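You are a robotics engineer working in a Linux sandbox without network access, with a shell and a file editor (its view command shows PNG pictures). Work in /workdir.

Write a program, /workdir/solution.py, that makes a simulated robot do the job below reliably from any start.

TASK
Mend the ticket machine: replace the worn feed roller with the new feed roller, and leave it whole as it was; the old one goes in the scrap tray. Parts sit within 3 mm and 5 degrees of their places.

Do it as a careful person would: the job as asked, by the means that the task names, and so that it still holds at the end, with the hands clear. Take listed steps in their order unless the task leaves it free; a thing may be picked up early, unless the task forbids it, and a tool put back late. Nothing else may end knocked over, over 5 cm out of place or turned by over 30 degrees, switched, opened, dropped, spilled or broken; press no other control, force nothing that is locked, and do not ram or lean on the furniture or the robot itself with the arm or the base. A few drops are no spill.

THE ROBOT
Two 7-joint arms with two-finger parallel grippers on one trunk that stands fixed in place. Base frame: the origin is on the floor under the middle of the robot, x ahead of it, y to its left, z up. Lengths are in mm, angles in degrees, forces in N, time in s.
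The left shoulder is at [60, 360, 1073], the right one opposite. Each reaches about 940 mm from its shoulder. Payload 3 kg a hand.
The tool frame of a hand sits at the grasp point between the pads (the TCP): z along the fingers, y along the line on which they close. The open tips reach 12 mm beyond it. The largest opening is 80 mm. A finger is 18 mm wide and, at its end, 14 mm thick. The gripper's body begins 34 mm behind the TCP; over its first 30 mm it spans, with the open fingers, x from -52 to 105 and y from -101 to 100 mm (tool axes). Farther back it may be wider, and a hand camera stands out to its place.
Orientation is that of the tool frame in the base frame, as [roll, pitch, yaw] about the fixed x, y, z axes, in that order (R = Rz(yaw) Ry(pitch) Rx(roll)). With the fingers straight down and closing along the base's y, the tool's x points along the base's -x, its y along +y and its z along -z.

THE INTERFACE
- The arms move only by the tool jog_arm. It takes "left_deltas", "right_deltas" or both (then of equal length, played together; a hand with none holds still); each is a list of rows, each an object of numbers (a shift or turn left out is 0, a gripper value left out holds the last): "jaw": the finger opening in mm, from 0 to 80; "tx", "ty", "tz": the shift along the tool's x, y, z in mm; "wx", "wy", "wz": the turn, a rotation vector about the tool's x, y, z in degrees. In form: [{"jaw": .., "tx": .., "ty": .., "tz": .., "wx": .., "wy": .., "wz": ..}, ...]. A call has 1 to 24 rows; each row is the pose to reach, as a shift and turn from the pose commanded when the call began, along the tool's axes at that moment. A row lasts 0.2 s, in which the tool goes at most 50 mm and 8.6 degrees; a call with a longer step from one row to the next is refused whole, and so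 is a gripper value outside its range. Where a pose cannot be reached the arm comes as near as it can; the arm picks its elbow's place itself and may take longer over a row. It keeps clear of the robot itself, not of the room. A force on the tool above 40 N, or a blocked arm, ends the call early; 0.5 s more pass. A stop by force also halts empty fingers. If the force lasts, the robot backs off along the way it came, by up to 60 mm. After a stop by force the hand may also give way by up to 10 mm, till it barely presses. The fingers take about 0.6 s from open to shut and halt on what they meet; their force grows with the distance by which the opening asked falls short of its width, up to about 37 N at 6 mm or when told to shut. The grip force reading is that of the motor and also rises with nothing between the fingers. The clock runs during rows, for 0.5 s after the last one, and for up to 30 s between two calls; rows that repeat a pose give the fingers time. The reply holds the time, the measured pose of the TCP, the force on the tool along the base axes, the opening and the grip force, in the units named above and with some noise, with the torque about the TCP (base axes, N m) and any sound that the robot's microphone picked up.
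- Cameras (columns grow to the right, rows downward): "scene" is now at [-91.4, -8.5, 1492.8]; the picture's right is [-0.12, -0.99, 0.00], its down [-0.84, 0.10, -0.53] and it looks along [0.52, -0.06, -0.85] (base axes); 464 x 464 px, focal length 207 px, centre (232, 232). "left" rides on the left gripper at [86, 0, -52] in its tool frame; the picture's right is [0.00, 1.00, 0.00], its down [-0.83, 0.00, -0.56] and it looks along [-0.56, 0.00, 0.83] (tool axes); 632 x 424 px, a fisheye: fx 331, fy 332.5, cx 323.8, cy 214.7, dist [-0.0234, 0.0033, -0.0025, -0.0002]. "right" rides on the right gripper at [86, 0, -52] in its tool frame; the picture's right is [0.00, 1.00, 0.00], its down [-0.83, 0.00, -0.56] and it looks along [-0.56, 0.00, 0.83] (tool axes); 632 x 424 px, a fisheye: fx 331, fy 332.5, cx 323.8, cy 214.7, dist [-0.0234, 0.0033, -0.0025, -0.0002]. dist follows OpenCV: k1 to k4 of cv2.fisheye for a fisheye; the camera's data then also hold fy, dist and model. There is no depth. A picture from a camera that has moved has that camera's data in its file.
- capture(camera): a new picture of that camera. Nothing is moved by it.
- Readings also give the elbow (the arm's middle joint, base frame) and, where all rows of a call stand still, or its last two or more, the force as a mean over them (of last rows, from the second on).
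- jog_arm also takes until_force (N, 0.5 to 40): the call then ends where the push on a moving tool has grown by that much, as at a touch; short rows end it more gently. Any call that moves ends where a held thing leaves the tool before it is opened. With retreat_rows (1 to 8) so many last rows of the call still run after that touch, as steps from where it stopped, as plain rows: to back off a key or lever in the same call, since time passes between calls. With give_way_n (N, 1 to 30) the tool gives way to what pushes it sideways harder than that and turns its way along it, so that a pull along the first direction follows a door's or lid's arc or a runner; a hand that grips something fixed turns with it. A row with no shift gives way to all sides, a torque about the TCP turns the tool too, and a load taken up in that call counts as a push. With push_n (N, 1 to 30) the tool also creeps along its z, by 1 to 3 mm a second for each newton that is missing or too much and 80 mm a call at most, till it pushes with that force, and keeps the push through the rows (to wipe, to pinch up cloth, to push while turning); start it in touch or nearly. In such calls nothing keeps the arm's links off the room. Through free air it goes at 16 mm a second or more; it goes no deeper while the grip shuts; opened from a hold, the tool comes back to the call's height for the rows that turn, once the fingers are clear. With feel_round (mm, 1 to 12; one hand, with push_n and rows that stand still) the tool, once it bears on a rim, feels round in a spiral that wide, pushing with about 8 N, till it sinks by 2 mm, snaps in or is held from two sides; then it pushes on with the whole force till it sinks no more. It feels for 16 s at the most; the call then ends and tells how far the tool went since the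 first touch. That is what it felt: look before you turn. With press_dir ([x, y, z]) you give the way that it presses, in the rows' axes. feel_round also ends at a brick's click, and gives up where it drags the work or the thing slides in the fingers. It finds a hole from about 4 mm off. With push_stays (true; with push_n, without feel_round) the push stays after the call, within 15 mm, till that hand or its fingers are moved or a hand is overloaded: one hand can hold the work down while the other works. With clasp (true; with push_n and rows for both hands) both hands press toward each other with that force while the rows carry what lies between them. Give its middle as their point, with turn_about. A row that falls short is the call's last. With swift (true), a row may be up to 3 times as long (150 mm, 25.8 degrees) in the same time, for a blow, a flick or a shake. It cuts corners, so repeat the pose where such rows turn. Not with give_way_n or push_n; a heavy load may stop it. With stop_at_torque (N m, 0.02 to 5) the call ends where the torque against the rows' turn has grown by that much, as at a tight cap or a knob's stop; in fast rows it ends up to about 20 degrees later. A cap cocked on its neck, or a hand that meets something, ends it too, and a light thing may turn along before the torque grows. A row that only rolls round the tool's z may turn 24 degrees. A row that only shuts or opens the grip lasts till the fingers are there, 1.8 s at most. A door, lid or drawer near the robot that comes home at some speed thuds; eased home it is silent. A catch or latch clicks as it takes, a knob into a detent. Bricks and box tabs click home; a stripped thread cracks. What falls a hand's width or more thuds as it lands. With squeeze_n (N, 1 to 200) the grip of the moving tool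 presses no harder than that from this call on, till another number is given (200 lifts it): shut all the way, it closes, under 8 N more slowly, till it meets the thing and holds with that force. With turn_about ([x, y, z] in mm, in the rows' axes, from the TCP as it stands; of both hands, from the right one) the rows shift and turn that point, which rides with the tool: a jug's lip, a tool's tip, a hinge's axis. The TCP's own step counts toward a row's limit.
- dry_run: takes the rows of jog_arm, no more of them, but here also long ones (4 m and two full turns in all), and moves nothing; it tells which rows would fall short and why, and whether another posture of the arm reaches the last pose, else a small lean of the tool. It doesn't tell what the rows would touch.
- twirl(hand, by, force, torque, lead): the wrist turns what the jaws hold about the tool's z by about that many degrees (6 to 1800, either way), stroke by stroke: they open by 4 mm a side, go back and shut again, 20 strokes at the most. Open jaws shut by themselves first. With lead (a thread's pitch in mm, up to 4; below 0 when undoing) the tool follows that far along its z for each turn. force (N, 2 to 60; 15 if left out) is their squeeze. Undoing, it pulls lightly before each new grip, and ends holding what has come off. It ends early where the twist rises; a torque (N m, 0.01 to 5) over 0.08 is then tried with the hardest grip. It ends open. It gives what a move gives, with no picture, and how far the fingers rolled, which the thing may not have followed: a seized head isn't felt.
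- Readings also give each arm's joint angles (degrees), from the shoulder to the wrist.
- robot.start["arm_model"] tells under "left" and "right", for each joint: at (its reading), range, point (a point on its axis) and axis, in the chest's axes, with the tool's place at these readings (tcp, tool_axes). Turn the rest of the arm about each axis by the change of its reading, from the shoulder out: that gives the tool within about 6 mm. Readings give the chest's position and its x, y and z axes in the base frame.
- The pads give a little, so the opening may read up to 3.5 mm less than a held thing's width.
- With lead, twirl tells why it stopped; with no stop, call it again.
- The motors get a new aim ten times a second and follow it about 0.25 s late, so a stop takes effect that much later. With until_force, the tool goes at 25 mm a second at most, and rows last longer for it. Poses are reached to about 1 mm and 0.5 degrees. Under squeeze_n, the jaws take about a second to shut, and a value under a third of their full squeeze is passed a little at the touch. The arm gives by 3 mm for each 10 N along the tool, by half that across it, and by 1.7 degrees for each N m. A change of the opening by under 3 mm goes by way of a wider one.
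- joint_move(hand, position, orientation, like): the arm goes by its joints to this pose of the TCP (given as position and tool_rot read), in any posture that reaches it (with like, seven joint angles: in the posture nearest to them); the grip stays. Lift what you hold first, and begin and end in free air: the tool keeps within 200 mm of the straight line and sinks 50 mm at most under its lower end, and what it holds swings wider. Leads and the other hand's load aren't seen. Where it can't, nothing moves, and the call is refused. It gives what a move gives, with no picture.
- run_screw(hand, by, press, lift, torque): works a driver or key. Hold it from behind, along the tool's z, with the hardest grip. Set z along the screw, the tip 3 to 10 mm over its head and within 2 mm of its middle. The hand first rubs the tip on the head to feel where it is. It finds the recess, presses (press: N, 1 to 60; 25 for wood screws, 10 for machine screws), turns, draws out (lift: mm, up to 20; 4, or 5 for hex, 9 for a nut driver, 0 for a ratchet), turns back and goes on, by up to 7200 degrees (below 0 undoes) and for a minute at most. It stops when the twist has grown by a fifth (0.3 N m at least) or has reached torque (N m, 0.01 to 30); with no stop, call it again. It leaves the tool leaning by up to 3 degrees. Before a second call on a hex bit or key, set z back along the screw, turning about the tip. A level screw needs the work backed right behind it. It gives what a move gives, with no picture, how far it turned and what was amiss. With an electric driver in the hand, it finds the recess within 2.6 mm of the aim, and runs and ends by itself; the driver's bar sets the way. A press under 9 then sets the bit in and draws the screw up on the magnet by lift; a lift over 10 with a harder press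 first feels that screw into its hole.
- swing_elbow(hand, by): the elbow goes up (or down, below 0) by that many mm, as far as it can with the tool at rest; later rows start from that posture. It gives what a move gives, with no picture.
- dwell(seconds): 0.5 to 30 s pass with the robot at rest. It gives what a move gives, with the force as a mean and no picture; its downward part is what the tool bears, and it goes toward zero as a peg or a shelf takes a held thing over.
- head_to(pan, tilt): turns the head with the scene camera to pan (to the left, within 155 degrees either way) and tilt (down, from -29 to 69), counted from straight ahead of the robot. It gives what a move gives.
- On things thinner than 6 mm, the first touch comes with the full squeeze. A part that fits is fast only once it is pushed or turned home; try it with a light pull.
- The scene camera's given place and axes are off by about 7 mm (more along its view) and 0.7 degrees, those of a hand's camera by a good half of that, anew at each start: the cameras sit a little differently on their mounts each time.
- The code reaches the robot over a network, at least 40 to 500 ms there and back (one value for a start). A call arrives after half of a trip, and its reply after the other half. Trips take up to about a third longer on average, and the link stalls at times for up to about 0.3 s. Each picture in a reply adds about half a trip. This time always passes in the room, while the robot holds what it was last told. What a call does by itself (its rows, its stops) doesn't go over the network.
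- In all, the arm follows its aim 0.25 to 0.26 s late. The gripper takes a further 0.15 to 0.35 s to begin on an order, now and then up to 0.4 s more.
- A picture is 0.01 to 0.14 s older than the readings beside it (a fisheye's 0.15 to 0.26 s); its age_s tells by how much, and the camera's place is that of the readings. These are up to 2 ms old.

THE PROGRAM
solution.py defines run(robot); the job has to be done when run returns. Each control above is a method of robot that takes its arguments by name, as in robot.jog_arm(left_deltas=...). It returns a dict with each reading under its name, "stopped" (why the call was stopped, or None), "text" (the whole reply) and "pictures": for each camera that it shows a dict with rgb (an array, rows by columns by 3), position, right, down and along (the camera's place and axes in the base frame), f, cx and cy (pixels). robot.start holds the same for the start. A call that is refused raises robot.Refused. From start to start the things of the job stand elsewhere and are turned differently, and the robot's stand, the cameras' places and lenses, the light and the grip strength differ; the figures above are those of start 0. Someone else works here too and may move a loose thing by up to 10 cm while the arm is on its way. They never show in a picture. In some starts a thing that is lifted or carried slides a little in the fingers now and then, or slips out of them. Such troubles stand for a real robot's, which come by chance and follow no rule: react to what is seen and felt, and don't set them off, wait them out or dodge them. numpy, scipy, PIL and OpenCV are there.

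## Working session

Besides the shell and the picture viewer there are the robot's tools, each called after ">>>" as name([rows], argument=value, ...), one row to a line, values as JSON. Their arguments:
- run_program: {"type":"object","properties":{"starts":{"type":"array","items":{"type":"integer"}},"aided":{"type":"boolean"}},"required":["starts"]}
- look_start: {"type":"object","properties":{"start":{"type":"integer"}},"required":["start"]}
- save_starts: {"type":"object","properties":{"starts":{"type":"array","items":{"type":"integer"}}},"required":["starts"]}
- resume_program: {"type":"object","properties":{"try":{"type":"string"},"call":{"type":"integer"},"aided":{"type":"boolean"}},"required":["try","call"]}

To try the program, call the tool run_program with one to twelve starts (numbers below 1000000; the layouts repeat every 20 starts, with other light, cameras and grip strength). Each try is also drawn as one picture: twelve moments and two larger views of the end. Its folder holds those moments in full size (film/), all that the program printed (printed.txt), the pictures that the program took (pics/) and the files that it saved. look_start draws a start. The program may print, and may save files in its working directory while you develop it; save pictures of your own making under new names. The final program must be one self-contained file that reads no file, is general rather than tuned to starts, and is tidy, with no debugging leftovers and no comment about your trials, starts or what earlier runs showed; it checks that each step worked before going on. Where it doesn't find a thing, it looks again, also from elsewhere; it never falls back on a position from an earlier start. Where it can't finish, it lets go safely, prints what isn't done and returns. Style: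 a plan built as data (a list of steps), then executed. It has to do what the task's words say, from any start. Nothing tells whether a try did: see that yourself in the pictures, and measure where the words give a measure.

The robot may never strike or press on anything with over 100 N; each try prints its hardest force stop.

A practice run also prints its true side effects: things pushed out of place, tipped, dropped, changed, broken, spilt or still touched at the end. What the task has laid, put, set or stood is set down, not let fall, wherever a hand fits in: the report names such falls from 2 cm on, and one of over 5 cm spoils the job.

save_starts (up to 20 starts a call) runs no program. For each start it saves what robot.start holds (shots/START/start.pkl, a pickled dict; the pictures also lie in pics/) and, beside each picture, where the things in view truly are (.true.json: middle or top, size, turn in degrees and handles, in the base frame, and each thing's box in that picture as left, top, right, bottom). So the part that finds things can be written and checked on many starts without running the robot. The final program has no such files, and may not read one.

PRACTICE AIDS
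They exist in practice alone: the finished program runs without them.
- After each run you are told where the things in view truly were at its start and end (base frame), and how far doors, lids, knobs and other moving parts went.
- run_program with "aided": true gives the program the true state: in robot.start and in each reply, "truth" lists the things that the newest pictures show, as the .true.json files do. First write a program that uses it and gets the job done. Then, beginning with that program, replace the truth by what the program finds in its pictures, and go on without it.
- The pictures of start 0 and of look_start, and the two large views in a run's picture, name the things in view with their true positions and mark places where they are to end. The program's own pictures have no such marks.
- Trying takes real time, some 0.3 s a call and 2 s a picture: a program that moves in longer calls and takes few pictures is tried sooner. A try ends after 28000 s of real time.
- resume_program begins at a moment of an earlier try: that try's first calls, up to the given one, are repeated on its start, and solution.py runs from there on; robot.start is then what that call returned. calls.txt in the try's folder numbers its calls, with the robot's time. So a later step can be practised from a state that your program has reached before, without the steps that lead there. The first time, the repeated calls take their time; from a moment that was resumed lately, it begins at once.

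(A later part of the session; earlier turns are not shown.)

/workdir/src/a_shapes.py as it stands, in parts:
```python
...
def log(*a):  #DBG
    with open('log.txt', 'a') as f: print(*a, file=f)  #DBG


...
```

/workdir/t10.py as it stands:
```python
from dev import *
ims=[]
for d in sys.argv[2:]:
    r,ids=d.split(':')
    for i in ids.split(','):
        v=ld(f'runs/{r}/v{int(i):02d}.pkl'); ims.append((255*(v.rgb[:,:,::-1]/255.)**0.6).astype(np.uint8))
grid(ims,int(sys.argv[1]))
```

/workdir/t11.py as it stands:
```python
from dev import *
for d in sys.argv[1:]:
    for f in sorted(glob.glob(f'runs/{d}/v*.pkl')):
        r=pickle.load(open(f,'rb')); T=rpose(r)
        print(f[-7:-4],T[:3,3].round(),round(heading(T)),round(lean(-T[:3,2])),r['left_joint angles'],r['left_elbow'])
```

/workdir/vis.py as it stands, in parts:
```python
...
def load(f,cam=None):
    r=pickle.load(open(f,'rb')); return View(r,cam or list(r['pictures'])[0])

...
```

>>> run_program(starts=[0,2,3,4,5,6], aided=true)

```text
start 0: the program ran to its end; ended at 694 s after 238 calls; force stops 0; side effects: none; picture: runs/017_start0/film.png
truly, at the start (base frame, mm): ticket machine middle [386.0, -154.0, 824.0], turned -97.0 degrees; new feed roller middle [412.0, -46.0, 799.0], turned -90.0 degrees; bearing clip middle [358.0, -100.0, 846.0], turned -97.0 degrees; bearing clip middle [345.0, -199.0, 846.0], turned -97.0 degrees; worn feed roller middle [352.0, -144.0, 831.0], turned -7.0 degrees; kiosk scrap top [389.0, 51.0, 784.0], turned -62.0 degrees; rubber stamp middle [660.0, -410.0, 909.0], turned -80.0 degrees; ink pad middle [680.0, -550.0, 878.0], turned -90.0 degrees; parcel scale tare button middle [576.0, -200.0, 844.0], slid to -0.0 (shut 0.0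, open 2.0); parcel scale middle [695.0, -140.0, 970.0], turned -90.0 degrees; scrap tray middle [389.0, 51.0, 791.0], turned -62.0 degrees; marker pen middle [600.0, -720.0, 879.0], turned -20.0 degrees; stapler arm middle [920.0, -472.0, 911.0], turned to -0.0 degrees (shut 0.0, open 9.0); stapler middle [920.0, -470.0, 886.0], turned -75.0 degrees; top supply unit drawer middle [762.0, -610.0, 744.0], slid to 0.0 (shut 0.0, open 445.0)
truly, at the end (base frame, mm): ticket machine middle [385.0, -153.0, 824.0], turned -97.0 degrees; new feed roller middle [352.0, -143.0, 831.0], turned -7.0 degrees; bearing clip middle [357.0, -100.0, 846.0], turned -97.0 degrees; bearing clip middle [345.0, -198.0, 846.0], turned -97.0 degrees; worn feed roller middle [390.0, 51.0, 792.0], turned 118.0 degrees; kiosk scrap top [389.0, 56.0, 784.0], turned -62.0 degrees; scrap tray middle [389.0, 56.0, 791.0], turned -62.0 degrees; rubber stamp middle [660.0, -410.0, 909.0], turned -80.0 degrees; ink pad middle [680.0, -550.0, 878.0], turned -90.0 degrees; marker pen middle [600.0, -720.0, 879.0], turned -20.0 degrees; parcel scale tare button middle [576.0, -200.0, 844.0], slid to -0.0 (shut 0.0, open 2.0); parcel scale middle [695.0, -140.0, 970.0], turned -90.0 degrees
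truly, parts that move: parcel scale tare button slides from 0 (shut) to 2 (open) mm: -0 at the start, -0 to -0 on the way, -0 at the end; stapler arm turns from 0 (shut) to 9 (open) degrees: -0 at the start, -0 to -0 on the way, -0 at the end; top supply unit drawer slides from 0 (shut) to 445 (open) mm: 0 at the start, 0 to 0 on the way, 0 at the end
faults [('drop', 'worn roller', 1, (0.2, 0.8)), ('drop', 'new roller', 1, (0.0, 0.8))]
injected drop: trying again
injected drop: trying again
the hand did not get where it should: trying again
the hand did not get where it should: trying again
the hand did not get where it should: trying again
the hand did not get where it should: trying again
the hand did not get where it should: trying again
Done: the new roller is clipped in, and the worn one is in the scrap tray.

start 2: the program ran to its end; ended at 819 s after 214 calls; force stops 0; side effects: none; picture: runs/017_start2/film.png
truly, at the start (base frame, mm): ticket machine middle [462.0, -110.0, 824.0], turned -87.0 degrees; new feed roller middle [462.0, 4.0, 799.0], turned -90.0 degrees; bearing clip middle [424.0, -62.0, 846.0], turned -87.0 degrees; bearing clip middle [430.0, -161.0, 846.0], turned -87.0 degrees; worn feed roller middle [426.0, -107.0, 831.0], turned 3.0 degrees; kiosk scrap top [482.0, 106.0, 784.0], turned -97.0 degrees; rubber stamp middle [710.0, -360.0, 909.0], turned -80.0 degrees; ink pad middle [730.0, -500.0, 878.0], turned -90.0 degrees; scrap tray middle [482.0, 106.0, 791.0], turned -97.0 degrees; parcel scale tare button middle [626.0, -150.0, 844.0], slid to -0.0 (shut 0.0, open 2.0); marker pen middle [650.0, -670.0, 879.0], turned -20.0 degrees; parcel scale middle [745.0, -90.0, 970.0], turned -90.0 degrees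; top supply unit drawer middle [812.0, -560.0, 744.0], slid to 0.0 (shut 0.0, open 445.0); stapler arm middle [970.0, -422.0, 911.0], turned to -0.0 degrees (shut 0.0, open 9.0); stapler middle [970.0, -420.0, 886.0], turned -75.0 degrees
truly, at the end (base frame, mm): ticket machine middle [462.0, -110.0, 824.0], turned -87.0 degrees; new feed roller middle [450.0, -20.0, 789.0], turned -89.0 degrees; bearing clip middle [484.0, 209.0, 790.0], turned -91.0 degrees; bearing clip middle [404.0, 229.0, 790.0], turned -90.0 degrees; worn feed roller middle [482.0, 109.0, 793.0], turned -97.0 degrees; kiosk scrap top [482.0, 107.0, 784.0], turned -97.0 degrees; scrap tray middle [482.0, 107.0, 791.0], turned -97.0 degrees; parcel scale tare button middle [626.0, -150.0, 844.0], slid to -0.0 (shut 0.0, open 2.0); marker pen middle [650.0, -670.0, 879.0], turned -20.0 degrees; ink pad middle [730.0, -500.0, 878.0], turned -90.0 degrees; parcel scale middle [745.0, -90.0, 970.0], turned -90.0 degrees; rubber stamp middle [710.0, -360.0, 909.0], turned -80.0 degrees
truly, parts that move: parcel scale tare button slides from 0 (shut) to 2 (open) mm: -0 at the start, -0 to -0 on the way, -0 at the end; top supply unit drawer slides from 0 (shut) to 445 (open) mm: 0 at the start, 0 to 0 on the way, 0 at the end; stapler arm turns from 0 (shut) to 9 (open) degrees: -0 at the start, -0 to -0 on the way, -0 at the end
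faults [('drop', 'worn roller', 1, (0.2, 0.8)), ('drop', 'new roller', 1, (0.0, 0.8))]
injected drop: trying again
injected drop: trying again
the hand did not get where it should: trying again
the hand did not get where it should: trying again
the hand did not get where it should: trying again
the hand did not get where it should: trying again
the hand did not get where it should: trying again
the hand did not get where it should: trying again
the hand did not get where it should: trying again
the hand did not get where it should: trying again
Stopped: the new roller did not get to the machine.
Not done: fit the new roller; put the far side clip back; put the gear side clip back; see that every part is in its place.

start 3: the program ran to its end; ended at 339 s after 119 calls; force stops 0; side effects: none; picture: runs/017_start3/film.png
truly, at the start (base frame, mm): ticket machine middle [377.0, -65.0, 824.0], turned -86.0 degrees; new feed roller middle [362.0, 54.0, 799.0], turned -90.0 degrees; bearing clip middle [339.0, -18.0, 846.0], turned -86.0 degrees; bearing clip middle [346.0, -117.0, 846.0], turned -86.0 degrees; worn feed roller middle [341.0, -63.0, 831.0], turned 4.0 degrees; kiosk scrap top [346.0, 162.0, 784.0], turned -101.0 degrees; rubber stamp middle [610.0, -310.0, 909.0], turned -80.0 degrees; ink pad middle [630.0, -450.0, 878.0], turned -90.0 degrees; parcel scale tare button middle [526.0, -100.0, 844.0], slid to -0.0 (shut 0.0, open 2.0); parcel scale middle [645.0, -40.0, 970.0], turned -90.0 degrees; stapler arm middle [870.0, -371.0, 911.0], turned to -0.0 degrees (shut 0.0, open 9.0); stapler middle [870.0, -370.0, 886.0], turned -75.0 degrees; marker pen middle [550.0, -620.0, 879.0], turned -20.0 degrees; scrap tray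 middle [346.0, 162.0, 791.0], turned -101.0 degrees
truly, at the end (base frame, mm): ticket machine middle [379.0, -65.0, 824.0], turned -86.0 degrees; new feed roller middle [357.0, 24.0, 789.0], turned -91.0 degrees; bearing clip middle [438.0, 248.0, 790.0], turned -90.0 degrees; bearing clip middle [410.0, 320.0, 790.0], turned -90.0 degrees; worn feed roller middle [345.0, 162.0, 793.0], turned -101.0 degrees; kiosk scrap top [346.0, 162.0, 784.0], turned -101.0 degrees; marker pen middle [550.0, -620.0, 879.0], turned -20.0 degrees; ink pad middle [630.0, -450.0, 878.0], turned -90.0 degrees; rubber stamp middle [610.0, -310.0, 909.0], turned -80.0 degrees; scrap tray middle [346.0, 162.0, 791.0], turned -101.0 degrees; calculator middle [670.0, -720.0, 880.0], turned -98.0 degrees
truly, parts that move: parcel scale tare button slides from 0 (shut) to 2 (open) mm: -0 at the start, -0 to -0 on the way, -0 at the end; stapler arm turns from 0 (shut) to 9 (open) degrees: -0 at the start, -0 to -0 on the way, -0 at the end
faults [('drop', 'worn roller', 1, (0.2, 0.8)), ('drop', 'new roller', 1, (0.0, 0.8))]
injected drop: trying again
injected drop: trying again
Stopped: the new roller cannot be found.
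Not done: fit the new roller; put the far side clip back; put the gear side clip back; see that every part is in its place.

start 4: the program ran to its end; ended at 89 s after 43 calls; force stops 0; side effects: none; picture: runs/017_start4/film.png
truly, at the start (base frame, mm): ticket machine middle [464.0, -152.0, 824.0], turned -92.0 degrees; new feed roller middle [462.0, -46.0, 799.0], turned -90.0 degrees; bearing clip middle [431.0, -101.0, 846.0], turned -92.0 degrees; bearing clip middle [427.0, -200.0, 846.0], turned -92.0 degrees; worn feed roller middle [428.0, -145.0, 831.0], turned -2.0 degrees; kiosk scrap top [467.0, 45.0, 784.0], turned -71.0 degrees; rubber stamp middle [710.0, -410.0, 909.0], turned -80.0 degrees; parcel scale tare button middle [626.0, -200.0, 844.0], slid to -0.0 (shut 0.0, open 2.0); scrap tray middle [467.0, 45.0, 791.0], turned -71.0 degrees; ink pad middle [730.0, -550.0, 878.0], turned -90.0 degrees; parcel scale middle [745.0, -140.0, 970.0], turned -90.0 degrees; marker pen middle [650.0, -720.0, 879.0], turned -20.0 degrees
truly, at the end (base frame, mm): ticket machine middle [464.0, -152.0, 824.0], turned -92.0 degrees; new feed roller middle [462.0, -46.0, 799.0], turned -90.0 degrees; bearing clip middle [410.0, 134.0, 790.0], turned -91.0 degrees; bearing clip middle [427.0, -200.0, 846.0], turned -92.0 degrees; worn feed roller middle [428.0, -145.0, 831.0], turned -2.0 degrees; kiosk scrap top [467.0, 45.0, 784.0], turned -71.0 degrees; parcel scale tare button middle [626.0, -200.0, 844.0], slid to -0.0 (shut 0.0, open 2.0); rubber stamp middle [710.0, -410.0, 909.0], turned -80.0 degrees; parcel scale middle [745.0, -140.0, 970.0], turned -90.0 degrees; scrap tray middle [467.0, 45.0, 791.0], turned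 -71.0 degrees; ink pad middle [730.0, -550.0, 878.0], turned -90.0 degrees; marker pen middle [650.0, -720.0, 879.0], turned -20.0 degrees
truly, parts that move: parcel scale tare button slides from 0 (shut) to 2 (open) mm: -0 at the start, -0 to -0 on the way, -0 at the end
faults [('drop', 'worn roller', 1, (0.2, 0.8)), ('drop', 'new roller', 1, (0.0, 0.8))]
the hand did not get where it should: trying again
the hand did not get where it should: trying again
the hand did not get where it should: trying again
the hand did not get where it should: trying again
the hand did not get where it should: trying again
the hand did not get where it should: trying again
the hand did not get where it should: trying again
the hand did not get where it should: trying again
the hand did not get where it should: trying again
Stopped: the far side clip did not get to the desk.
Not done: take the far side clip off; lay the worn roller in the scrap tray; fit the new roller; put the far side clip back; put the gear side clip back; see that every part is in its place.

start 5: the program ran to its end; ended at 572 s after 180 calls; force stops 0; side effects: none; picture: runs/017_start5/film.png
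truly, at the start (base frame, mm): ticket machine middle [542.0, -120.0, 824.0], turned -99.0 degrees; new feed roller middle [562.0, 4.0, 799.0], turned -90.0 degrees; bearing clip middle [515.0, -66.0, 846.0], turned -99.0 degrees; bearing clip middle [500.0, -164.0, 846.0], turned -99.0 degrees; worn feed roller middle [508.0, -110.0, 831.0], turned -9.0 degrees; kiosk scrap top [586.0, 95.0, 784.0], turned 86.0 degrees; scrap tray middle [586.0, 95.0, 791.0], turned 86.0 degrees; parcel scale tare button middle [726.0, -150.0, 844.0], slid to -0.0 (shut 0.0, open 2.0); rubber stamp middle [810.0, -360.0, 909.0], turned -80.0 degrees; ink pad middle [830.0, -500.0, 878.0], turned -90.0 degrees; parcel scale middle [845.0, -90.0, 970.0], turned -90.0 degrees
truly, at the end (base frame, mm): ticket machine middle [542.0, -120.0, 824.0], turned -99.0 degrees; new feed roller middle [557.0, -35.0, 788.0], turned -89.0 degrees; bearing clip middle [592.0, 198.0, 790.0], turned -90.0 degrees; bearing clip middle [503.0, 202.0, 790.0], turned -90.0 degrees; worn feed roller middle [585.0, 95.0, 793.0], turned 86.0 degrees; kiosk scrap top [585.0, 96.0, 784.0], turned 86.0 degrees; parcel scale tare button middle [726.0, -150.0, 844.0], slid to -0.0 (shut 0.0, open 2.0); scrap tray middle [585.0, 96.0, 791.0], turned 86.0 degrees; parcel scale middle [845.0, -90.0, 970.0], turned -90.0 degrees; rubber stamp middle [810.0, -360.0, 909.0], turned -80.0 degrees
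truly, parts that move: parcel scale tare button slides from 0 (shut) to 2 (open) mm: -0 at the start, -0 to -0 on the way, -0 at the end
faults [('drop', 'worn roller', 1, (0.2, 0.8)), ('drop', 'new roller', 1, (0.0, 0.8))]
injected drop: trying again
the hand did not get where it should: trying again
the hand did not get where it should: trying again
the hand did not get where it should: trying again
the hand did not get where it should: trying again
the hand did not get where it should: trying again
injected drop: trying again
the hand did not get where it should: trying again
the hand did not get where it should: trying again
the hand did not get where it should: trying again
the hand did not get where it should: trying again
the hand did not get where it should: trying again
the hand did not get where it should: trying again
the hand did not get where it should: trying again
the hand did not get where it should: trying again
Stopped: the new roller did not get to the machine.
Not done: fit the new roller; put the far side clip back; put the gear side clip back; see that every part is in its place.

start 6: the program ran to its end; ended at 441 s after 195 calls; force stops 0; side effects: none; picture: runs/017_start6/film.png
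truly, at the start (base frame, mm): ticket machine middle [475.0, -166.0, 824.0], turned -92.0 degrees; new feed roller middle [462.0, -46.0, 799.0], turned -90.0 degrees; bearing clip middle [442.0, -115.0, 846.0], turned -92.0 degrees; bearing clip middle [438.0, -214.0, 846.0], turned -92.0 degrees; worn feed roller middle [440.0, -159.0, 831.0], turned -2.0 degrees; kiosk scrap top [475.0, 47.0, 784.0], turned -78.0 degrees; rubber stamp middle [710.0, -410.0, 909.0], turned -80.0 degrees; parcel scale tare button middle [626.0, -200.0, 844.0], slid to -0.0 (shut 0.0, open 2.0); scrap tray middle [475.0, 47.0, 791.0], turned -78.0 degrees; ink pad middle [730.0, -550.0, 878.0], turned -90.0 degrees; parcel scale middle [745.0, -140.0, 970.0], turned -90.0 degrees; marker pen middle [650.0, -720.0, 879.0], turned -20.0 degrees
truly, at the end (base frame, mm): ticket machine middle [475.0, -166.0, 824.0], turned -92.0 degrees; new feed roller middle [440.0, -159.0, 831.0], turned -2.0 degrees; bearing clip middle [442.0, -115.0, 846.0], turned -93.0 degrees; bearing clip middle [438.0, -214.0, 846.0], turned -93.0 degrees; worn feed roller middle [456.0, 40.0, 793.0], turned -77.0 degrees; kiosk scrap top [472.0, 46.0, 784.0], turned -77.0 degrees; scrap tray middle [472.0, 46.0, 791.0], turned -77.0 degrees; parcel scale tare button middle [626.0, -200.0, 844.0], slid to -0.0 (shut 0.0, open 2.0); parcel scale middle [745.0, -140.0, 970.0], turned -90.0 degrees; rubber stamp middle [710.0, -410.0, 909.0], turned -80.0 degrees; ink pad middle [730.0, -550.0, 878.0], turned -90.0 degrees; marker pen middle [650.0, -720.0, 879.0], turned -20.0 degrees
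truly, parts that move: parcel scale tare button slides from 0 (shut) to 2 (open) mm: -0 at the start, -0 to -0 on the way, -0 at the end
faults [('drop', 'worn roller', 1, (0.2, 0.8)), ('drop', 'new roller', 1, (0.0, 0.8))]
injected drop: trying again
injected drop: trying again
the new roller has moved: trying again
Done: the new roller is clipped in, and the worn one is in the scrap tray.
```

```bash
cd /workdir && awk '/take the far side/,0' runs/017_start4/log.txt | tr -s ' ' | cut -c1-250 | head -40; python t11.py 017_start4 | tail -4
```

```text
take the far side clip off
 roomiest 6.6 11.6 (0, -92, (np.float64(6.600000213443411), np.float64(48.8), np.float64(32.8)))
 jog 13 48.8 {} t 61.1 at [ 427. -203. 887.5] -92.4 err [-3.33 0.56 3.98 0.3 -0.1 -0.07] F [0.1, 0.1, 0.0] gap 48.4 
 ! setback the hand did not get where it should
 jog 5 None {} t 63.0 at [ 427.3 -200. 932.3] -92.4 err [ 2.93 -0.06 -4.81 0. 0. -0. ] F [0.1, 0.2, 0.2] gap 48.4 
 jog 18 80 {} t 67.2 at [ 450.5 -245.3 986.1] -35.8 err [ -5.6 30.94 38.2 -16.4 -13.15 31.91] F [0.3, -0.1, -0.2] gap 80.2 
 ! setback the hand did not get where it should
 jog 5 None {} t 68.2 at [ 450.7 -245. 988.6] -35.9 err [ 0.88 0.36 37.66 -0.03 0.1 0.09] F [0.8, 1.1, -0.1] gap 80.2 
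 jog 9 80 {} t 70.4 at [ 451. -244.4 990.2] -35.0 err [ -3.72 31.84 34.52 -16.14 -12.79 31.14] F [-0.3, 0.0, -0.4] gap 80.2 
 ! setback the hand did not get where it should
 jog 5 None {} t 72.3 at [ 450.7 -244.3 990.3] -35.0 err [ 0.32 -0.09 40.01 -0. 0. 0. ] F [0.0, 0.0, 1.4] gap 80.2 
 jog 9 80 {} t 73.7 at [ 449.8 -244.3 990.7] -34.5 err [ -2.45 31.94 34.78 -16.06 -12.63 30.66] F [0.4, -0.3, 0.7] gap 80.2 
 ! setback the hand did not get where it should
 jog 5 None {} t 74.8 at [ 449.9 -244.7 992. ] -34.5 err [ 0.18 -0.27 38.68 0.1 -0.2 -0. ] F [-0.3, -0.7, 0.0] gap 80.2 
 jog 9 80 {} t 76.4 at [ 450.5 -243.6 991.6] -34.0 err [ -2.52 32.64 33.64 -15.71 -12.71 30.24] F [-0.1, -0.6, 0.3] gap 80.2 
 ! setback the hand did not get where it should
 jog 5 None {} t 77.5 at [ 450.5 -244.1 994.1] -34.0 err [ 0.63 -0.41 37.56 -0. -0.1 0. ] F [0.7, -0.5, -0.2] gap 80.2 
 jog 9 80 {} t 79.0 at [ 449.9 -243.5 994.9] -33.1 err [ -0.18 32.74 31.24 -15.1 -12.46 29.53] F [0.6, 0.1, -0.4] gap 80.2 
 ! setback the hand did not get where it should
 jog 5 None {} t 80.2 at [ 450.6 -242.5 996.2] -33.1 err [ 0.43 1.21 38.77 -0.1 0.2 -0. ] F [-0.7, 0.0, 0.5] gap 80.2 
 jog 9 80 {} t 81.7 at [ 450.5 -242.6 995.9] -32.7 err [ -0.12 33.64 30.08 -15.11 -12.33 29.03] F [1.1, -0.4, -0.9] gap 80.2 
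 ! setback the hand did not get where it should
 jog 5 None {} t 82.9 at [ 450.4 -242. 998. ] -32.7 err [ 1.14 0.45 38.19 -0. 0. -0. ] F [-0.2, -0.5, -0.2] gap 80.2 
 jog 9 80 {} t 84.3 at [ 450.1 -242.2 998.6] -31.3 err [ 1.72 34.04 28.06 -14.38 -12.01 27.86] F [-0.4, 0.3, -0.7] gap 80.2 
 ! setback the hand did not get where it should
 jog 5 None {} t 85.5 at [ 449.9 -242.3 1000.8] -31.3 err [ 0.92 -0.2 38. 0. 0. -0. ] F [-0.2, -1.0, -0.1] gap 80.2 
 jog 8 80 {} t 87.3 at [ 450.3 -241.3 1000.7] -30.8 err [ 2.73 34.94 26.21 -14.29 -11.85 27.38] F [-0.3, 0.0, 0.1] gap 80.2 
 ! setback the hand did not get where it should
 ! STUCK the far side clip did not get to the desk
 jog 2 None {} t 88.8 at [ 448.8 -240.1 1010. ] -31.0 err [ 1.77 0.26 0.69 -0.07 -0.1 0.19] F [-0.2, -0.4, 0.4] gap 80.2 
v05 [ 430. -102.  890.] -93 0 [36.0, 22.3, 15.7, 118.1, -9.4, 40.7, -34.8] [203.0, 226.2, 1334.4]
v06 [ 431. -100.  878.] -92 0 [35.6, 23.7, 15.8, 118.1, -9.7, 39.6, -34.9] [207.3, 223.5, 1332.8]
v07 [409. 135. 819.] -90 0 [19.3, 10.5, 12.0, 153.0, -6.9, 16.8, -52.4] [182.2, 299.3, 1367.7]
v08 [408. 134. 838.] -90 1 [17.5, 6.8, 14.4, 153.6, -3.2, 19.5, -55.2] [162.3, 307.9, 1375.2]
```

```bash
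cd /workdir && head -8 runs/017_start4/log.txt | tr -s ' ' | cut -c1-250; python - <<'EOF'
import pickle,glob
for d in sorted(glob.glob('/workdir/runs/01[0-7]_*')):
    try: r=pickle.load(open(d+'/v01.pkl','rb'))
    except Exception: continue
    l=[l for l in open(d+'/log.txt') if 'jog' in l][0]
    if abs(r['right_position'][1]+520)>5 or 'start4' in d: print(d[-11:],r['right_position'],r['right_tool_rot'],r['right_elbow'],r['right_joint angles'])
s=pickle.load(open('/workdir/shots/4/start.pkl','rb')); print(s['right_position'],s['right_tool_rot'],s['right_joint angles'])
EOF
```

```text
 ! faults [('drop', 'worn roller', 1, (0.2, 0.8)), ('drop', 'new roller', 1, (0.0, 0.8))]
find the ticket machine
 jog 6 None {} t 2.1 at [ 397.4 -518.8 1148.2] 0.0 err [ 2.6 1.2 1.8 -0. 0. 0. ] F [0.2, 0.0, 0.2] gap 80.0 
 jog 8 80 {} t 4.8 at [ 492.8 -27.3 1015. ] 0.1 err [-1.24 -0.8 2.17 0.01 0. -0.17] F [-0.3, -0.9, -0.3] gap 80.1 
 view 0
 jog 8 80 {} t 8.0 at [ 493.3 125.8 1018.3] 0.1 err [ 0.19 2.3 -0.84 0.01 0. -0.17] F [-1.0, 0.9, 0.4] gap 80.1 
 view 1
 jog 12 80 {} t 12.3 at [ 468.5 -155.6 933. ] -0.0 err [ 0.27 -1.98 -0.43 0.04 0.1 0.08] F [0.6, -0.3, 0.5] gap 80.1 
/010_start4 [397.5, -518.4, 1148.2] [180.0, 0.0, 180.0] [-51.5, -351.0, 1378.7] [-12.7, -34.4, -10.2, 139.6, -6.0, 74.4, -19.6]
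/017_start4 [397.2, -518.4, 1148.2] [180.0, 0.0, 180.0] [-51.5, -351.0, 1378.7] [-12.8, -34.4, -10.2, 139.7, -6.0, 74.4, -19.6]
[503.9, -383.4, 1044.3] [180.0, 0.0, 180.0] [-4.7, -15.9, 1.6, 140.2, 0.5, 55.7, -3.4]
```

View /workdir/runs/017_start4/film.png

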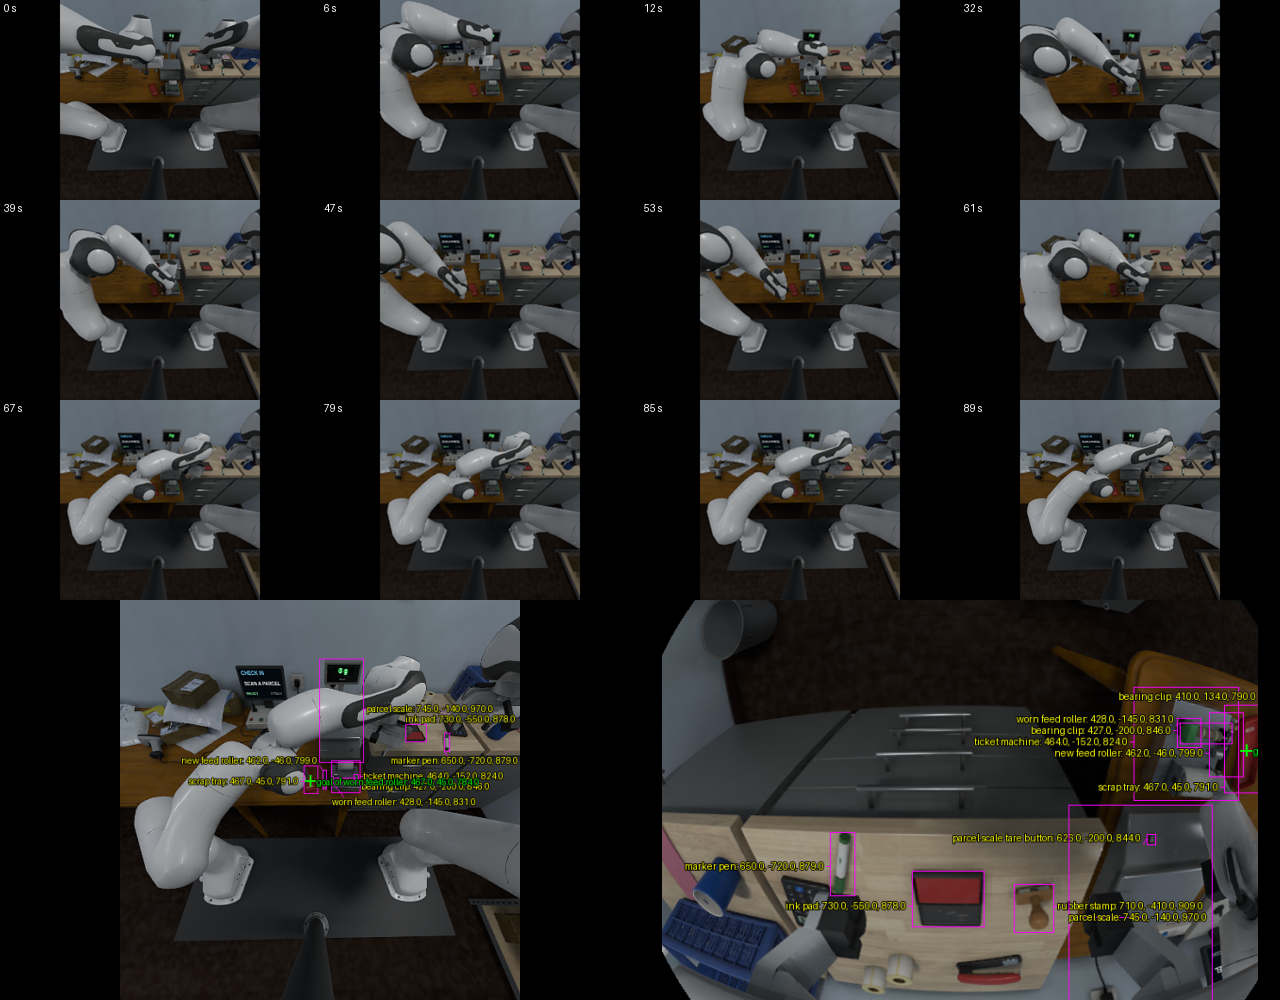

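```bash
cd /workdir && for s in 0 2 3 5 6; do echo "== $s"; awk '/injected drop/,0' runs/017_start$s/log.txt | awk '/view [0-9]+/{v=$2} /roomiest/{r=$0} /setback the|STUCK|untwist|spot failed/{print "v" v, r; print "     ", p; print "    ", $0} {p=$0}' | sed "s/np.float64//g; s/(left hand).*//; s/\([0-9]\.[0-9]\)[0-9]\{4,\}/\1/g; s/! setback the hand.*//; s/{'until_force': 8}//" | tr -s ' ' | grep -v '^ *$' | cut -c1-150 | head -24; done
```

```text
== 0
v30 roomiest 0.7 3.2 (2, -97, (0, 24.8))
 view 30
 ! spot failed new roller [((0.31), 0.58), ((0.35), 0.58), ((0.27), 0.58), ((0.4), 0.58), ((0.39), 0.58), ((0.28), 0.58), ((0.16), 0.4), ((0.15), 0.4)
v32 roomiest 0.7 3.2 (2, -97, (0, 24.8))
 measure 0.82 change [1.43 0.13 0. 0. 0. 0.02] scrap tray [388.7 56.5 791.1] yaw -62.0 lean 0 TRUE off [-0.3 0.5 0.1] yaw -62.0 tilt 0
 ! spot failed new roller [((0.35), 0.45), ((0.35), 0.45), ((0.32), 0.45), ((0.27), 0.45), ((0.34), 0.45), ((0.26), 0.45), ((0.2), 0.4), ((0.22), 0.4)
v32 roomiest 0.7 3.2 (2, -97, (0, 24.8))
 jog 19 80 {} t 266.3 at [ 426.4 -264. 1015.8] 0.0 err [ -9.88 131.24 -8.75 0.14 -0.2 0.08] F [-0.2, 0.3, -0.8] gap 79.6 
v37 roomiest 0.7 3.2 (2, -97, (0, 24.8))
 view 37
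 ! spot failed new roller [((0.31), 0.57), ((0.4), 0.57), ((0.21), 0.57), ((0.41), 0.57), ((0.25), 0.57), ((0.29), 0.57), ((0.14), 0.4), ((0.18), 0.4)
v39 roomiest 0.7 3.2 (2, -97, (0, 24.8))
 measure 0.95 change [ 1.33 -0.06 0. 0. 0. 0.06] scrap tray [388.5 56.6 791.1] yaw -62.0 lean 0 TRUE off [-0.5 0.6 0.1] yaw -62.0 tilt 0
 ! spot failed new roller [((0.38), 0.46), ((0.39), 0.46), ((0.26), 0.46), ((0.3), 0.46), ((0.33), 0.46), ((0.32), 0.46), ((0.26), 0.4), ((0.28), 0.4)
v39 roomiest 0.7 3.2 (2, -97, (0, 24.8))
 jog 19 80 {} t 334.2 at [ 422.7 -266.1 1013. ] 0.1 err [-13.63 132.61 -7.9 0.01 0.1 -0.17] F [-0.6, -0.5, -0.8] gap 79.6 
v44 roomiest 0.7 3.2 (2, -97, (0, 24.8))
 view 44
 ! spot failed new roller [((0.31), 0.56), ((0.37), 0.56), ((0.3), 0.56), ((0.42), 0.56), ((0.42), 0.56), ((0.3), 0.56), ((0.15), 0.36), ((0.14), 0.36
v46 roomiest 0.7 3.2 (2, -97, (0, 24.8))
 measure 0.85 change [ 0.86 0.47 0. 0. 0. -0. ] scrap tray [388.6 56.6 791.1] yaw -62.0 lean 0 TRUE off [-0.4 0.6 0.1] yaw -62.0 tilt 0
 ! spot failed new roller [((0.39), 0.46), ((0.32), 0.46), ((0.29), 0.46), ((0.3), 0.46), ((0.31), 0.46), ((0.44), 0.46), ((0.15), 0.41), ((0.38), 0.4
v46 roomiest 0.7 3.2 (2, -97, (0, 24.8))
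 jog 19 80 {} t 402.1 at [ 422.3 -266.1 1015. ] -0.1 err [-12.21 132.53 -9.35 -0.06 0. 0.08] F [-0.3, -0.1, 0.4] gap 79.6 
== 2
v31 roomiest 144.4 -2.1 (16, 2, (18, 20, 15))
 jog 6 None t 280.1 at [393.2 -17. 803.8] 2.3 err [-0.3 0.09 -7.9 0. -0.07 -0.11] F [0.0, 1.6, -0.3] gap 19.3 stopped in row 5 
v37 roomiest 155.5 -2.2 (16, 2, (18, 20, 15))
 jog 6 None t 352.9 at [393.7 -16.8 801.3] 2.5 err [-0.6 0.93 -5.7 -0.3 0.02 -0.16] F [0.2, 0.8, -0.3] gap 20.0 stopped in row 6 
v43 roomiest 137.7 -4.2 (34, -178, (24, 23, 15))
 jog 3 None t 423.7 at [369.2 -20.6 824.6] -178.3 err [ -0.11 -0. -15.16 -0.07 -0.07 0.13] F [-0.4, 0.7, 0.8] gap 22.3 stopped in row 2 
v43 roomiest 137.7 -4.2 (34, -178, (24, 23, 15))
 jog 9 None {} t 428.1 at [ 346.6 -19.5 1009.7] -178.3 err [-0.15 0.07 0.38 -0. 0. -0. ] F [-0.7, -0.3, 0.2] gap 22.3 
 ! untwist [102.1, -17.2, -42.8, 146.4, -63.5, 44.8, -71.9]
v48 roomiest 137.7 -4.2 (34, -178, (24, 23, 15))
 jog 6 None {} t 475.6 at [ 451.5 22.1 1010.8] -90.1 err [ 0.33 0.59 -0.7 -0.05 -0.15 0.05] F [-0.3, -0.1, 0.0] gap 80.0 
 ! untwist [75.4, -0.7, -34.2, 128.4, -2.2, 53.3, -47.6]
v49 roomiest 150.6 -4.4 (35, -179, (24, 23, 15))
 jog 3 None t 507.4 at [369. -20.7 821.7] -178.6 err [ -1.55 -0.28 -13.03 -0.13 -0.08 0.38] F [-0.4, -0.6, -0.5] gap 23.3 stopped in row 2 
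v54 roomiest 150.6 -4.4 (35, -179, (24, 23, 15))
 jog 6 None {} t 555.9 at [ 450.5 22. 1010.3] -89.9 err [ 0.26 0. -0.2 -0.1 -0.1 -0.05] F [-0.3, -0.2, 0.1] gap 80.0 
 ! untwist [87.0, -1.0, -45.6, 128.6, -2.7, 53.1, -46.9]
v55 roomiest 169.3 -6.5 (20, 2, (18, 23, 15))
 jog 3 None t 587.9 at [377.7 -19.7 829.7] 1.6 err [ 1.13 -0.15 -16.38 0.25 -0.05 -0.18] F [-0.3, -0.2, 1.1] gap 22.8 stopped in row 2 
v55 roomiest 169.3 -6.5 (20, 2, (18, 23, 15))
 jog 9 None {} t 592.4 at [ 365. -18.7 1010. ] 1.6 err [-0.43 -0.8 0.3 -0.05 -0.1 0.01] F [0.3, -0.5, 0.2] gap 22.7 
 ! untwist [11.1, -15.0, 43.0, 145.5, -8.1, 32.2, 62.9]
v61 roomiest 173.6 -2.2 (16, 2, (18, 20, 15))
 jog 6 None t 668.4 at [393.1 -17. 802.5] 2.5 err [-0.25 0.53 -6.84 0. -0.06 -0.13] F [0.4, 2.2, 1.3] gap 19.7 stopped in row 6 
== 3
v23 roomiest 5.9 0.8 (1, -12, (0, 24.8))
 jog 10 None {} t 183.6 at [ 342. 159.7 1010. ] -11.4 err [-0.6 -1.33 0.29 0. 0. -0. ] F [-0.4, -0.1, -1.1] gap 24.9 
 ! untwist [-7.1, -42.1, 43.4, 157.4, 30.3, 60.0, 0.4]
v25 roomiest 0.7 2.9 (3, -86, (0, 24.8))
 jog 5 None {} t 212.9 at [ 360.7 21.2 1010.3] -26.2 err [ 0.92 -1.57 0.18 0.01 -0. -0.03] F [0.6, -0.3, 0.0] gap 0.0 
 ! untwist [28.2, -13.0, 18.6, 142.4, 12.3, 49.0, 11.9]
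v30 roomiest 0.7 2.9 (3, -86, (0, 24.8))
 view 30
 ! spot failed new roller [((0.36), 0.73), ((0.36), 0.73), ((0.32), 0.73), ((0.28), 0.73), ((0.31), 0.73), ((0.32), 0.73)]
v32 roomiest 0.7 2.9 (3, -86, (0, 24.8))
 measure 0.84 change [-0.23 0.92 0. 0. 0. -0. ] scrap tray [346. 162. 791.3] yaw 78.5 lean 0 TRUE off [-0. 0. 0.3] yaw -101.0 tilt 0
 ! spot failed new roller [((0.28), 0.39), ((0.31), 0.39), ((0.2), 0.39), ((0.27), 0.39), ((0.16), 0.39), ((0.25), 0.39), ((0.28), 0.36), ((0.28), 0.3
v34 roomiest 0.7 2.9 (3, -86, (0, 24.8))
 measure 0.94 change [-0.02 -1.8 0. 0. 0. -0.43] scrap tray [347.7 161.6 791.3] yaw 78.1 lean 0 TRUE off [ 1.7 -0.4 0.3] yaw -101.0 tilt 0
 ! spot failed new roller [((0.3), 0.44), ((0.38), 0.44), ((0.27), 0.44), ((0.27), 0.44), ((0.3), 0.44), ((0.34), 0.44), ((0.22), 0.42), ((0.18), 0.42
v36 roomiest 0.7 2.9 (3, -86, (0, 24.8))
 measure 0.95 change [-0.28 1.21 0. 0. 0. 0.3 ] scrap tray [346.5 161.6 791.3] yaw 78.4 lean 0 TRUE off [ 0.5 -0.4 0.3] yaw -101.0 tilt 0
 ! spot failed new roller [((0.41), 0.59), ((0.41), 0.59), ((0.42), 0.59), ((0.39), 0.59), ((0.38), 0.59), ((0.39), 0.59), ((0.22), 0.55), ((0.2), 0.5
v38 roomiest 0.7 2.9 (3, -86, (0, 24.8))
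 measure 0.89 change [ 0.1 1.63 0. 0. 0. -0.16] scrap tray [344.9 162. 791.3] yaw 78.2 lean 0 TRUE off [-1.1 0. 0.3] yaw -101.0 tilt 0
 ! spot failed new roller [((0.12), 0.31), ((0.11), 0.31), ((0.15), 0.31), ((0.15), 0.31), ((0.17), 0.31), ((0.14), 0.31), ((0.13), 0.29), ((0.13), 0.
v38 roomiest 0.7 2.9 (3, -86, (0, 24.8))
 ! spot failed new roller [((0.12), 0.31), ((0.11), 0.31), ((0.15), 0.31), ((0.15), 0.31), ((0.17), 0.31), ((0.14), 0.31), ((0.13), 0.29), ((0.13), 0.
 ! STUCK the new roller cannot be found
== 5
v20 roomiest 78.1 -1.2 (0, -4, (13, 14, 6))
 jog 7 None t 164.0 at [621.7 23.8 815.3] -4.3 err [ 0.56 -0.1 -19.14 0.2 0.09 0.2 ] F [-0.3, -0.2, 0.6] gap 14.0 stopped in row 3 
v26 roomiest 93.1 -1.4 (3, -4, (13, 14, 6))
 jog 7 None t 232.4 at [622.2 22.1 816. ] -4.0 err [ -0.17 -0.28 -18.96 0.2 0.16 -0.14] F [0.5, 0.7, -0.2] gap 14.0 stopped in row 2 
v32 roomiest 97.5 -2.0 (9, -4, (18, 20, 15))
 jog 6 None t 301.6 at [505.9 35. 810.6] -4.0 err [ 0.33 -0.44 -13.84 -0.1 0.13 -0.21] F [0.2, -0.9, 0.3] gap 19.9 stopped in row 3 
v38 roomiest 109.6 -3.0 (9, -4, (18, 11, 6))
 jog 6 None t 370.9 at [621.8 27.8 813.8] -3.9 err [ 0.65 0.04 -17.69 0.1 0.25 -0.2 ] F [1.3, -0.3, 0.7] gap 10.2 stopped in row 2 
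v44 roomiest 110.8 -1.4 (3, -4, (13, 14, 6))
 jog 7 None t 439.7 at [621.8 21.5 816. ] -4.2 err [ -0.13 -0.56 -18.97 0.2 -0.05 -0.03] F [-1.0, -1.4, 0.3] gap 13.5 stopped in row 3 
v55 roomiest 0.9 3.3 (2, -99, (0, 24.8))
 jog 11 80 {} t 558.2 at [ 577.9 -114.8 1004.2] -5.9 err [-2.28 11.18 13.29 -2.21 -4.64 5.58] F [0.3, 0.4, -0.9] gap 80.0 
v55 roomiest 0.9 3.3 (2, -99, (0, 24.8))
 jog 5 80 {} t 560.0 at [ 578.1 -113.7 1006. ] -5.4 err [-1.44 12.28 11.69 -1.95 -4.64 5.16] F [0.2, 0.0, 0.1] gap 80.0 
v55 roomiest 0.9 3.3 (2, -99, (0, 24.8))
 jog 5 80 {} t 561.8 at [ 577.5 -113.2 1008.1] -5.0 err [ 0.23 12.78 10.28 -1.81 -4.15 4.71] F [-0.7, -1.1, 0.6] gap 80.0 
v55 roomiest 0.9 3.3 (2, -99, (0, 24.8))
 jog 4 80 {} t 563.8 at [ 578.6 -112.3 1010.8] -4.9 err [ 0.83 13.68 7.43 -1.7 -4.25 4.72] F [0.6, 0.5, 0.1] gap 80.0 
v55 roomiest 0.9 3.3 (2, -99, (0, 24.8))
 jog 4 80 {} t 565.5 at [ 577.9 -111.9 1012.9] -4.5 err [ 2.59 14.08 6.08 -1.55 -4.06 4.28] F [-0.2, -0.2, 0.1] gap 80.0 
v55 roomiest 0.9 3.3 (2, -99, (0, 24.8))
 jog 4 80 {} t 567.3 at [ 577.2 -110.8 1014.1] -4.0 err [ 3.84 15.18 5.48 -1.28 -4.16 3.86] F [-0.5, 0.5, -0.6] gap 80.0 
v55 roomiest 0.9 3.3 (2, -99, (0, 24.8))
 jog 4 80 {} t 569.2 at [ 577.3 -110.9 1015.7] -3.5 err [ 4.65 15.08 4.1 -1.13 -3.77 3.42] F [0.1, 0.2, 1.8] gap 80.0 
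== 6
v40 roomiest 1.1 13.9 (28, -92, (0.0, 24.8, 16.8))
 ! spot 0.95 0.81 new roller [590.5 162.4 788. ] yaw 0.8 lean 90 TRUE off [-0.5 -0.6 -1. ] yaw 1.0 tilt 90 [0.95 0.95 0.95 0.8 0.8 0.8 ]
 ! setback the new roller has moved
```

```bash
cd /workdir && python t10.py 2 017_start2:28,31 017_start3:27,28 017_start5:17,20; grep -A8 'view 48' runs/017_start0/log.txt | head -0; grep '! spot 0' runs/017_start0/log.txt | tr -s ' ' | cut -c1-130 | tail -5;  python digest.py 017_start6 | cut -c1-170
```

```text
 ! spot 0.81 0.7 new roller [ 363.8 -125.8 842.4] yaw 23.3 lean 70 TRUE off [-0.2 0.2 0.4] yaw 35.0 tilt 109 [0.72 0.73 0.72 0.81 
 ! spot 0.83 0.73 new roller [ 363.7 -125.7 841.7] yaw 23.2 lean 71 TRUE off [-0.3 0.3 -0.3] yaw 35.0 tilt 109 [0.71 0.71 0.7 0.83
 ! spot 0.86 0.72 new roller [ 363.7 -125.5 842. ] yaw 23.2 lean 71 TRUE off [-0.3 0.5 0. ] yaw 35.0 tilt 109 [0.75 0.74 0.75 0.86
 ! spot 0.8 0.7 new roller [ 363.7 -125.4 841.6] yaw 23.1 lean 70 TRUE off [-0.3 0.6 -0.4] yaw 35.0 tilt 109 [0.72 0.71 0.71 0.8 0
 ! spot 0.82 0.56 new roller [ 364. -126.5 841.6] yaw 23.4 lean 71 TRUE off [ 0. -0.5 -0.4] yaw 35.0 tilt 109 [0.77 0.77 0.27 0.82
== runs/017_start6
v8  measure 1.0 change [-0.05 1.03 -5.63 -2.12 -0.22 0.57] gear side clip [404. 136.6 789.8] yaw 0.3 lean 2 TRUE off [-0. 0.6 -0.2] yaw -90.0 tilt 0
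v14  ! injected drop worn roller [ 446.07 -122.44 878.54]
v14  ! setback injected drop
v16  ! spot 0.86 0.86 worn roller [ 442.4 -117.2 848.9] yaw -15.1 lean 79 TRUE off [-0.6 -0.2 -1.1] yaw -4.0 tilt 101 [0.55 0.6 0.71 0.86 0.86 0.86 0.46 0.44 0.45 0.6 0.4
v19  ! spot 0.88 0.83 worn roller [ 442.5 -117.3 849.5] yaw -15.4 lean 79 TRUE off [-0.5 -0.3 -0.5] yaw -4.0 tilt 101 [0.73 0.73 0.73 0.88 0.88 0.88]
v22  measure 0.57 change [ 0.87 -19.26 0. 0. 0. 0.08] scrap tray [455.6 41.9 790.9] yaw -77.3 lean 0 TRUE off [-19.4 -5.1 -0.1] yaw -78.0 tilt 0
v25  ! injected drop new roller [461.22 -60.38 885.59]
v25  ! setback injected drop
v27  measure 0.78 change [ 0.01 16.68 0. 0. 0. 0.21] scrap tray [471.8 45.5 790.9] yaw -77.1 lean 0 TRUE off [-0.2 -0.5 -0.1] yaw -77.0 tilt 0
v27  ! spot 0.79 0.74 new roller [458.6 -68. 795.4] yaw 62.6 lean 80 TRUE off [-0.4 0. -0.6] yaw 92.0 tilt 100 [0.79 0.79 0.79 0.7 0.7 0.7 0.22 0.28 0.17 0.21 0.27 0.25 0
v30  ! spot 0.78 0.66 new roller [458.8 -67.7 795.9] yaw 62.4 lean 80 TRUE off [-0.2 0.3 -0.1] yaw 92.0 tilt 100 [0.78 0.78 0.78 0.67 0.67 0.67]
v32  measure 0.78 change [-0.45 -3.59 -1.46 -0.04 0.29 -1.9 ] held new roller [460. -67. 820.8] yaw 64.1 lean 79 TRUE off [-0. 0. -0.2] yaw 127.0 tilt 102
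v34  measure 0.47 change [-0.45 3.41 -2.15 2.19 -0.52 -1.98] new roller [592.2 159.5 806.5] yaw -1.8 lean 62 TRUE off [ 1.2 -3.5 17.5] yaw 1.0 tilt 90
v35  measure 0.37 change [-0.25 2.32 -1.18 0.05 0.12 0.23] new roller [592.2 159.5 806.5] yaw -1.8 lean 62 TRUE off [ 1.2 -3.5 17.5] yaw 1.0 tilt 90
v37  ! spot 0.99 0.94 new roller [590.4 162.2 788.2] yaw 0.7 lean 89 TRUE off [-0.6 -0.8 -0.8] yaw 1.0 tilt 90 [0.98 0.99 0.98 0.8 0.8 0.8 ]
v40  ! spot 0.95 0.81 new roller [590.5 162.4 788. ] yaw 0.8 lean 90 TRUE off [-0.5 -0.6 -1. ] yaw 1.0 tilt 90 [0.95 0.95 0.95 0.8 0.8 0.8 ]
v40  ! setback the new roller has moved
v42  ! spot 0.98 0.91 new roller [590.4 162.3 788.2] yaw 0.9 lean 88 TRUE off [-0.6 -0.7 -0.8] yaw 1.0 tilt 90 [0.98 0.98 0.98 0.8 0.8 0.79]
v45  ! spot 0.97 0.8 new roller [590.7 162.3 788.2] yaw 0.7 lean 90 TRUE off [-0.3 -0.7 -0.8] yaw 1.0 tilt 90 [0.97 0.97 0.97 0.8 0.8 0.8 ]
```

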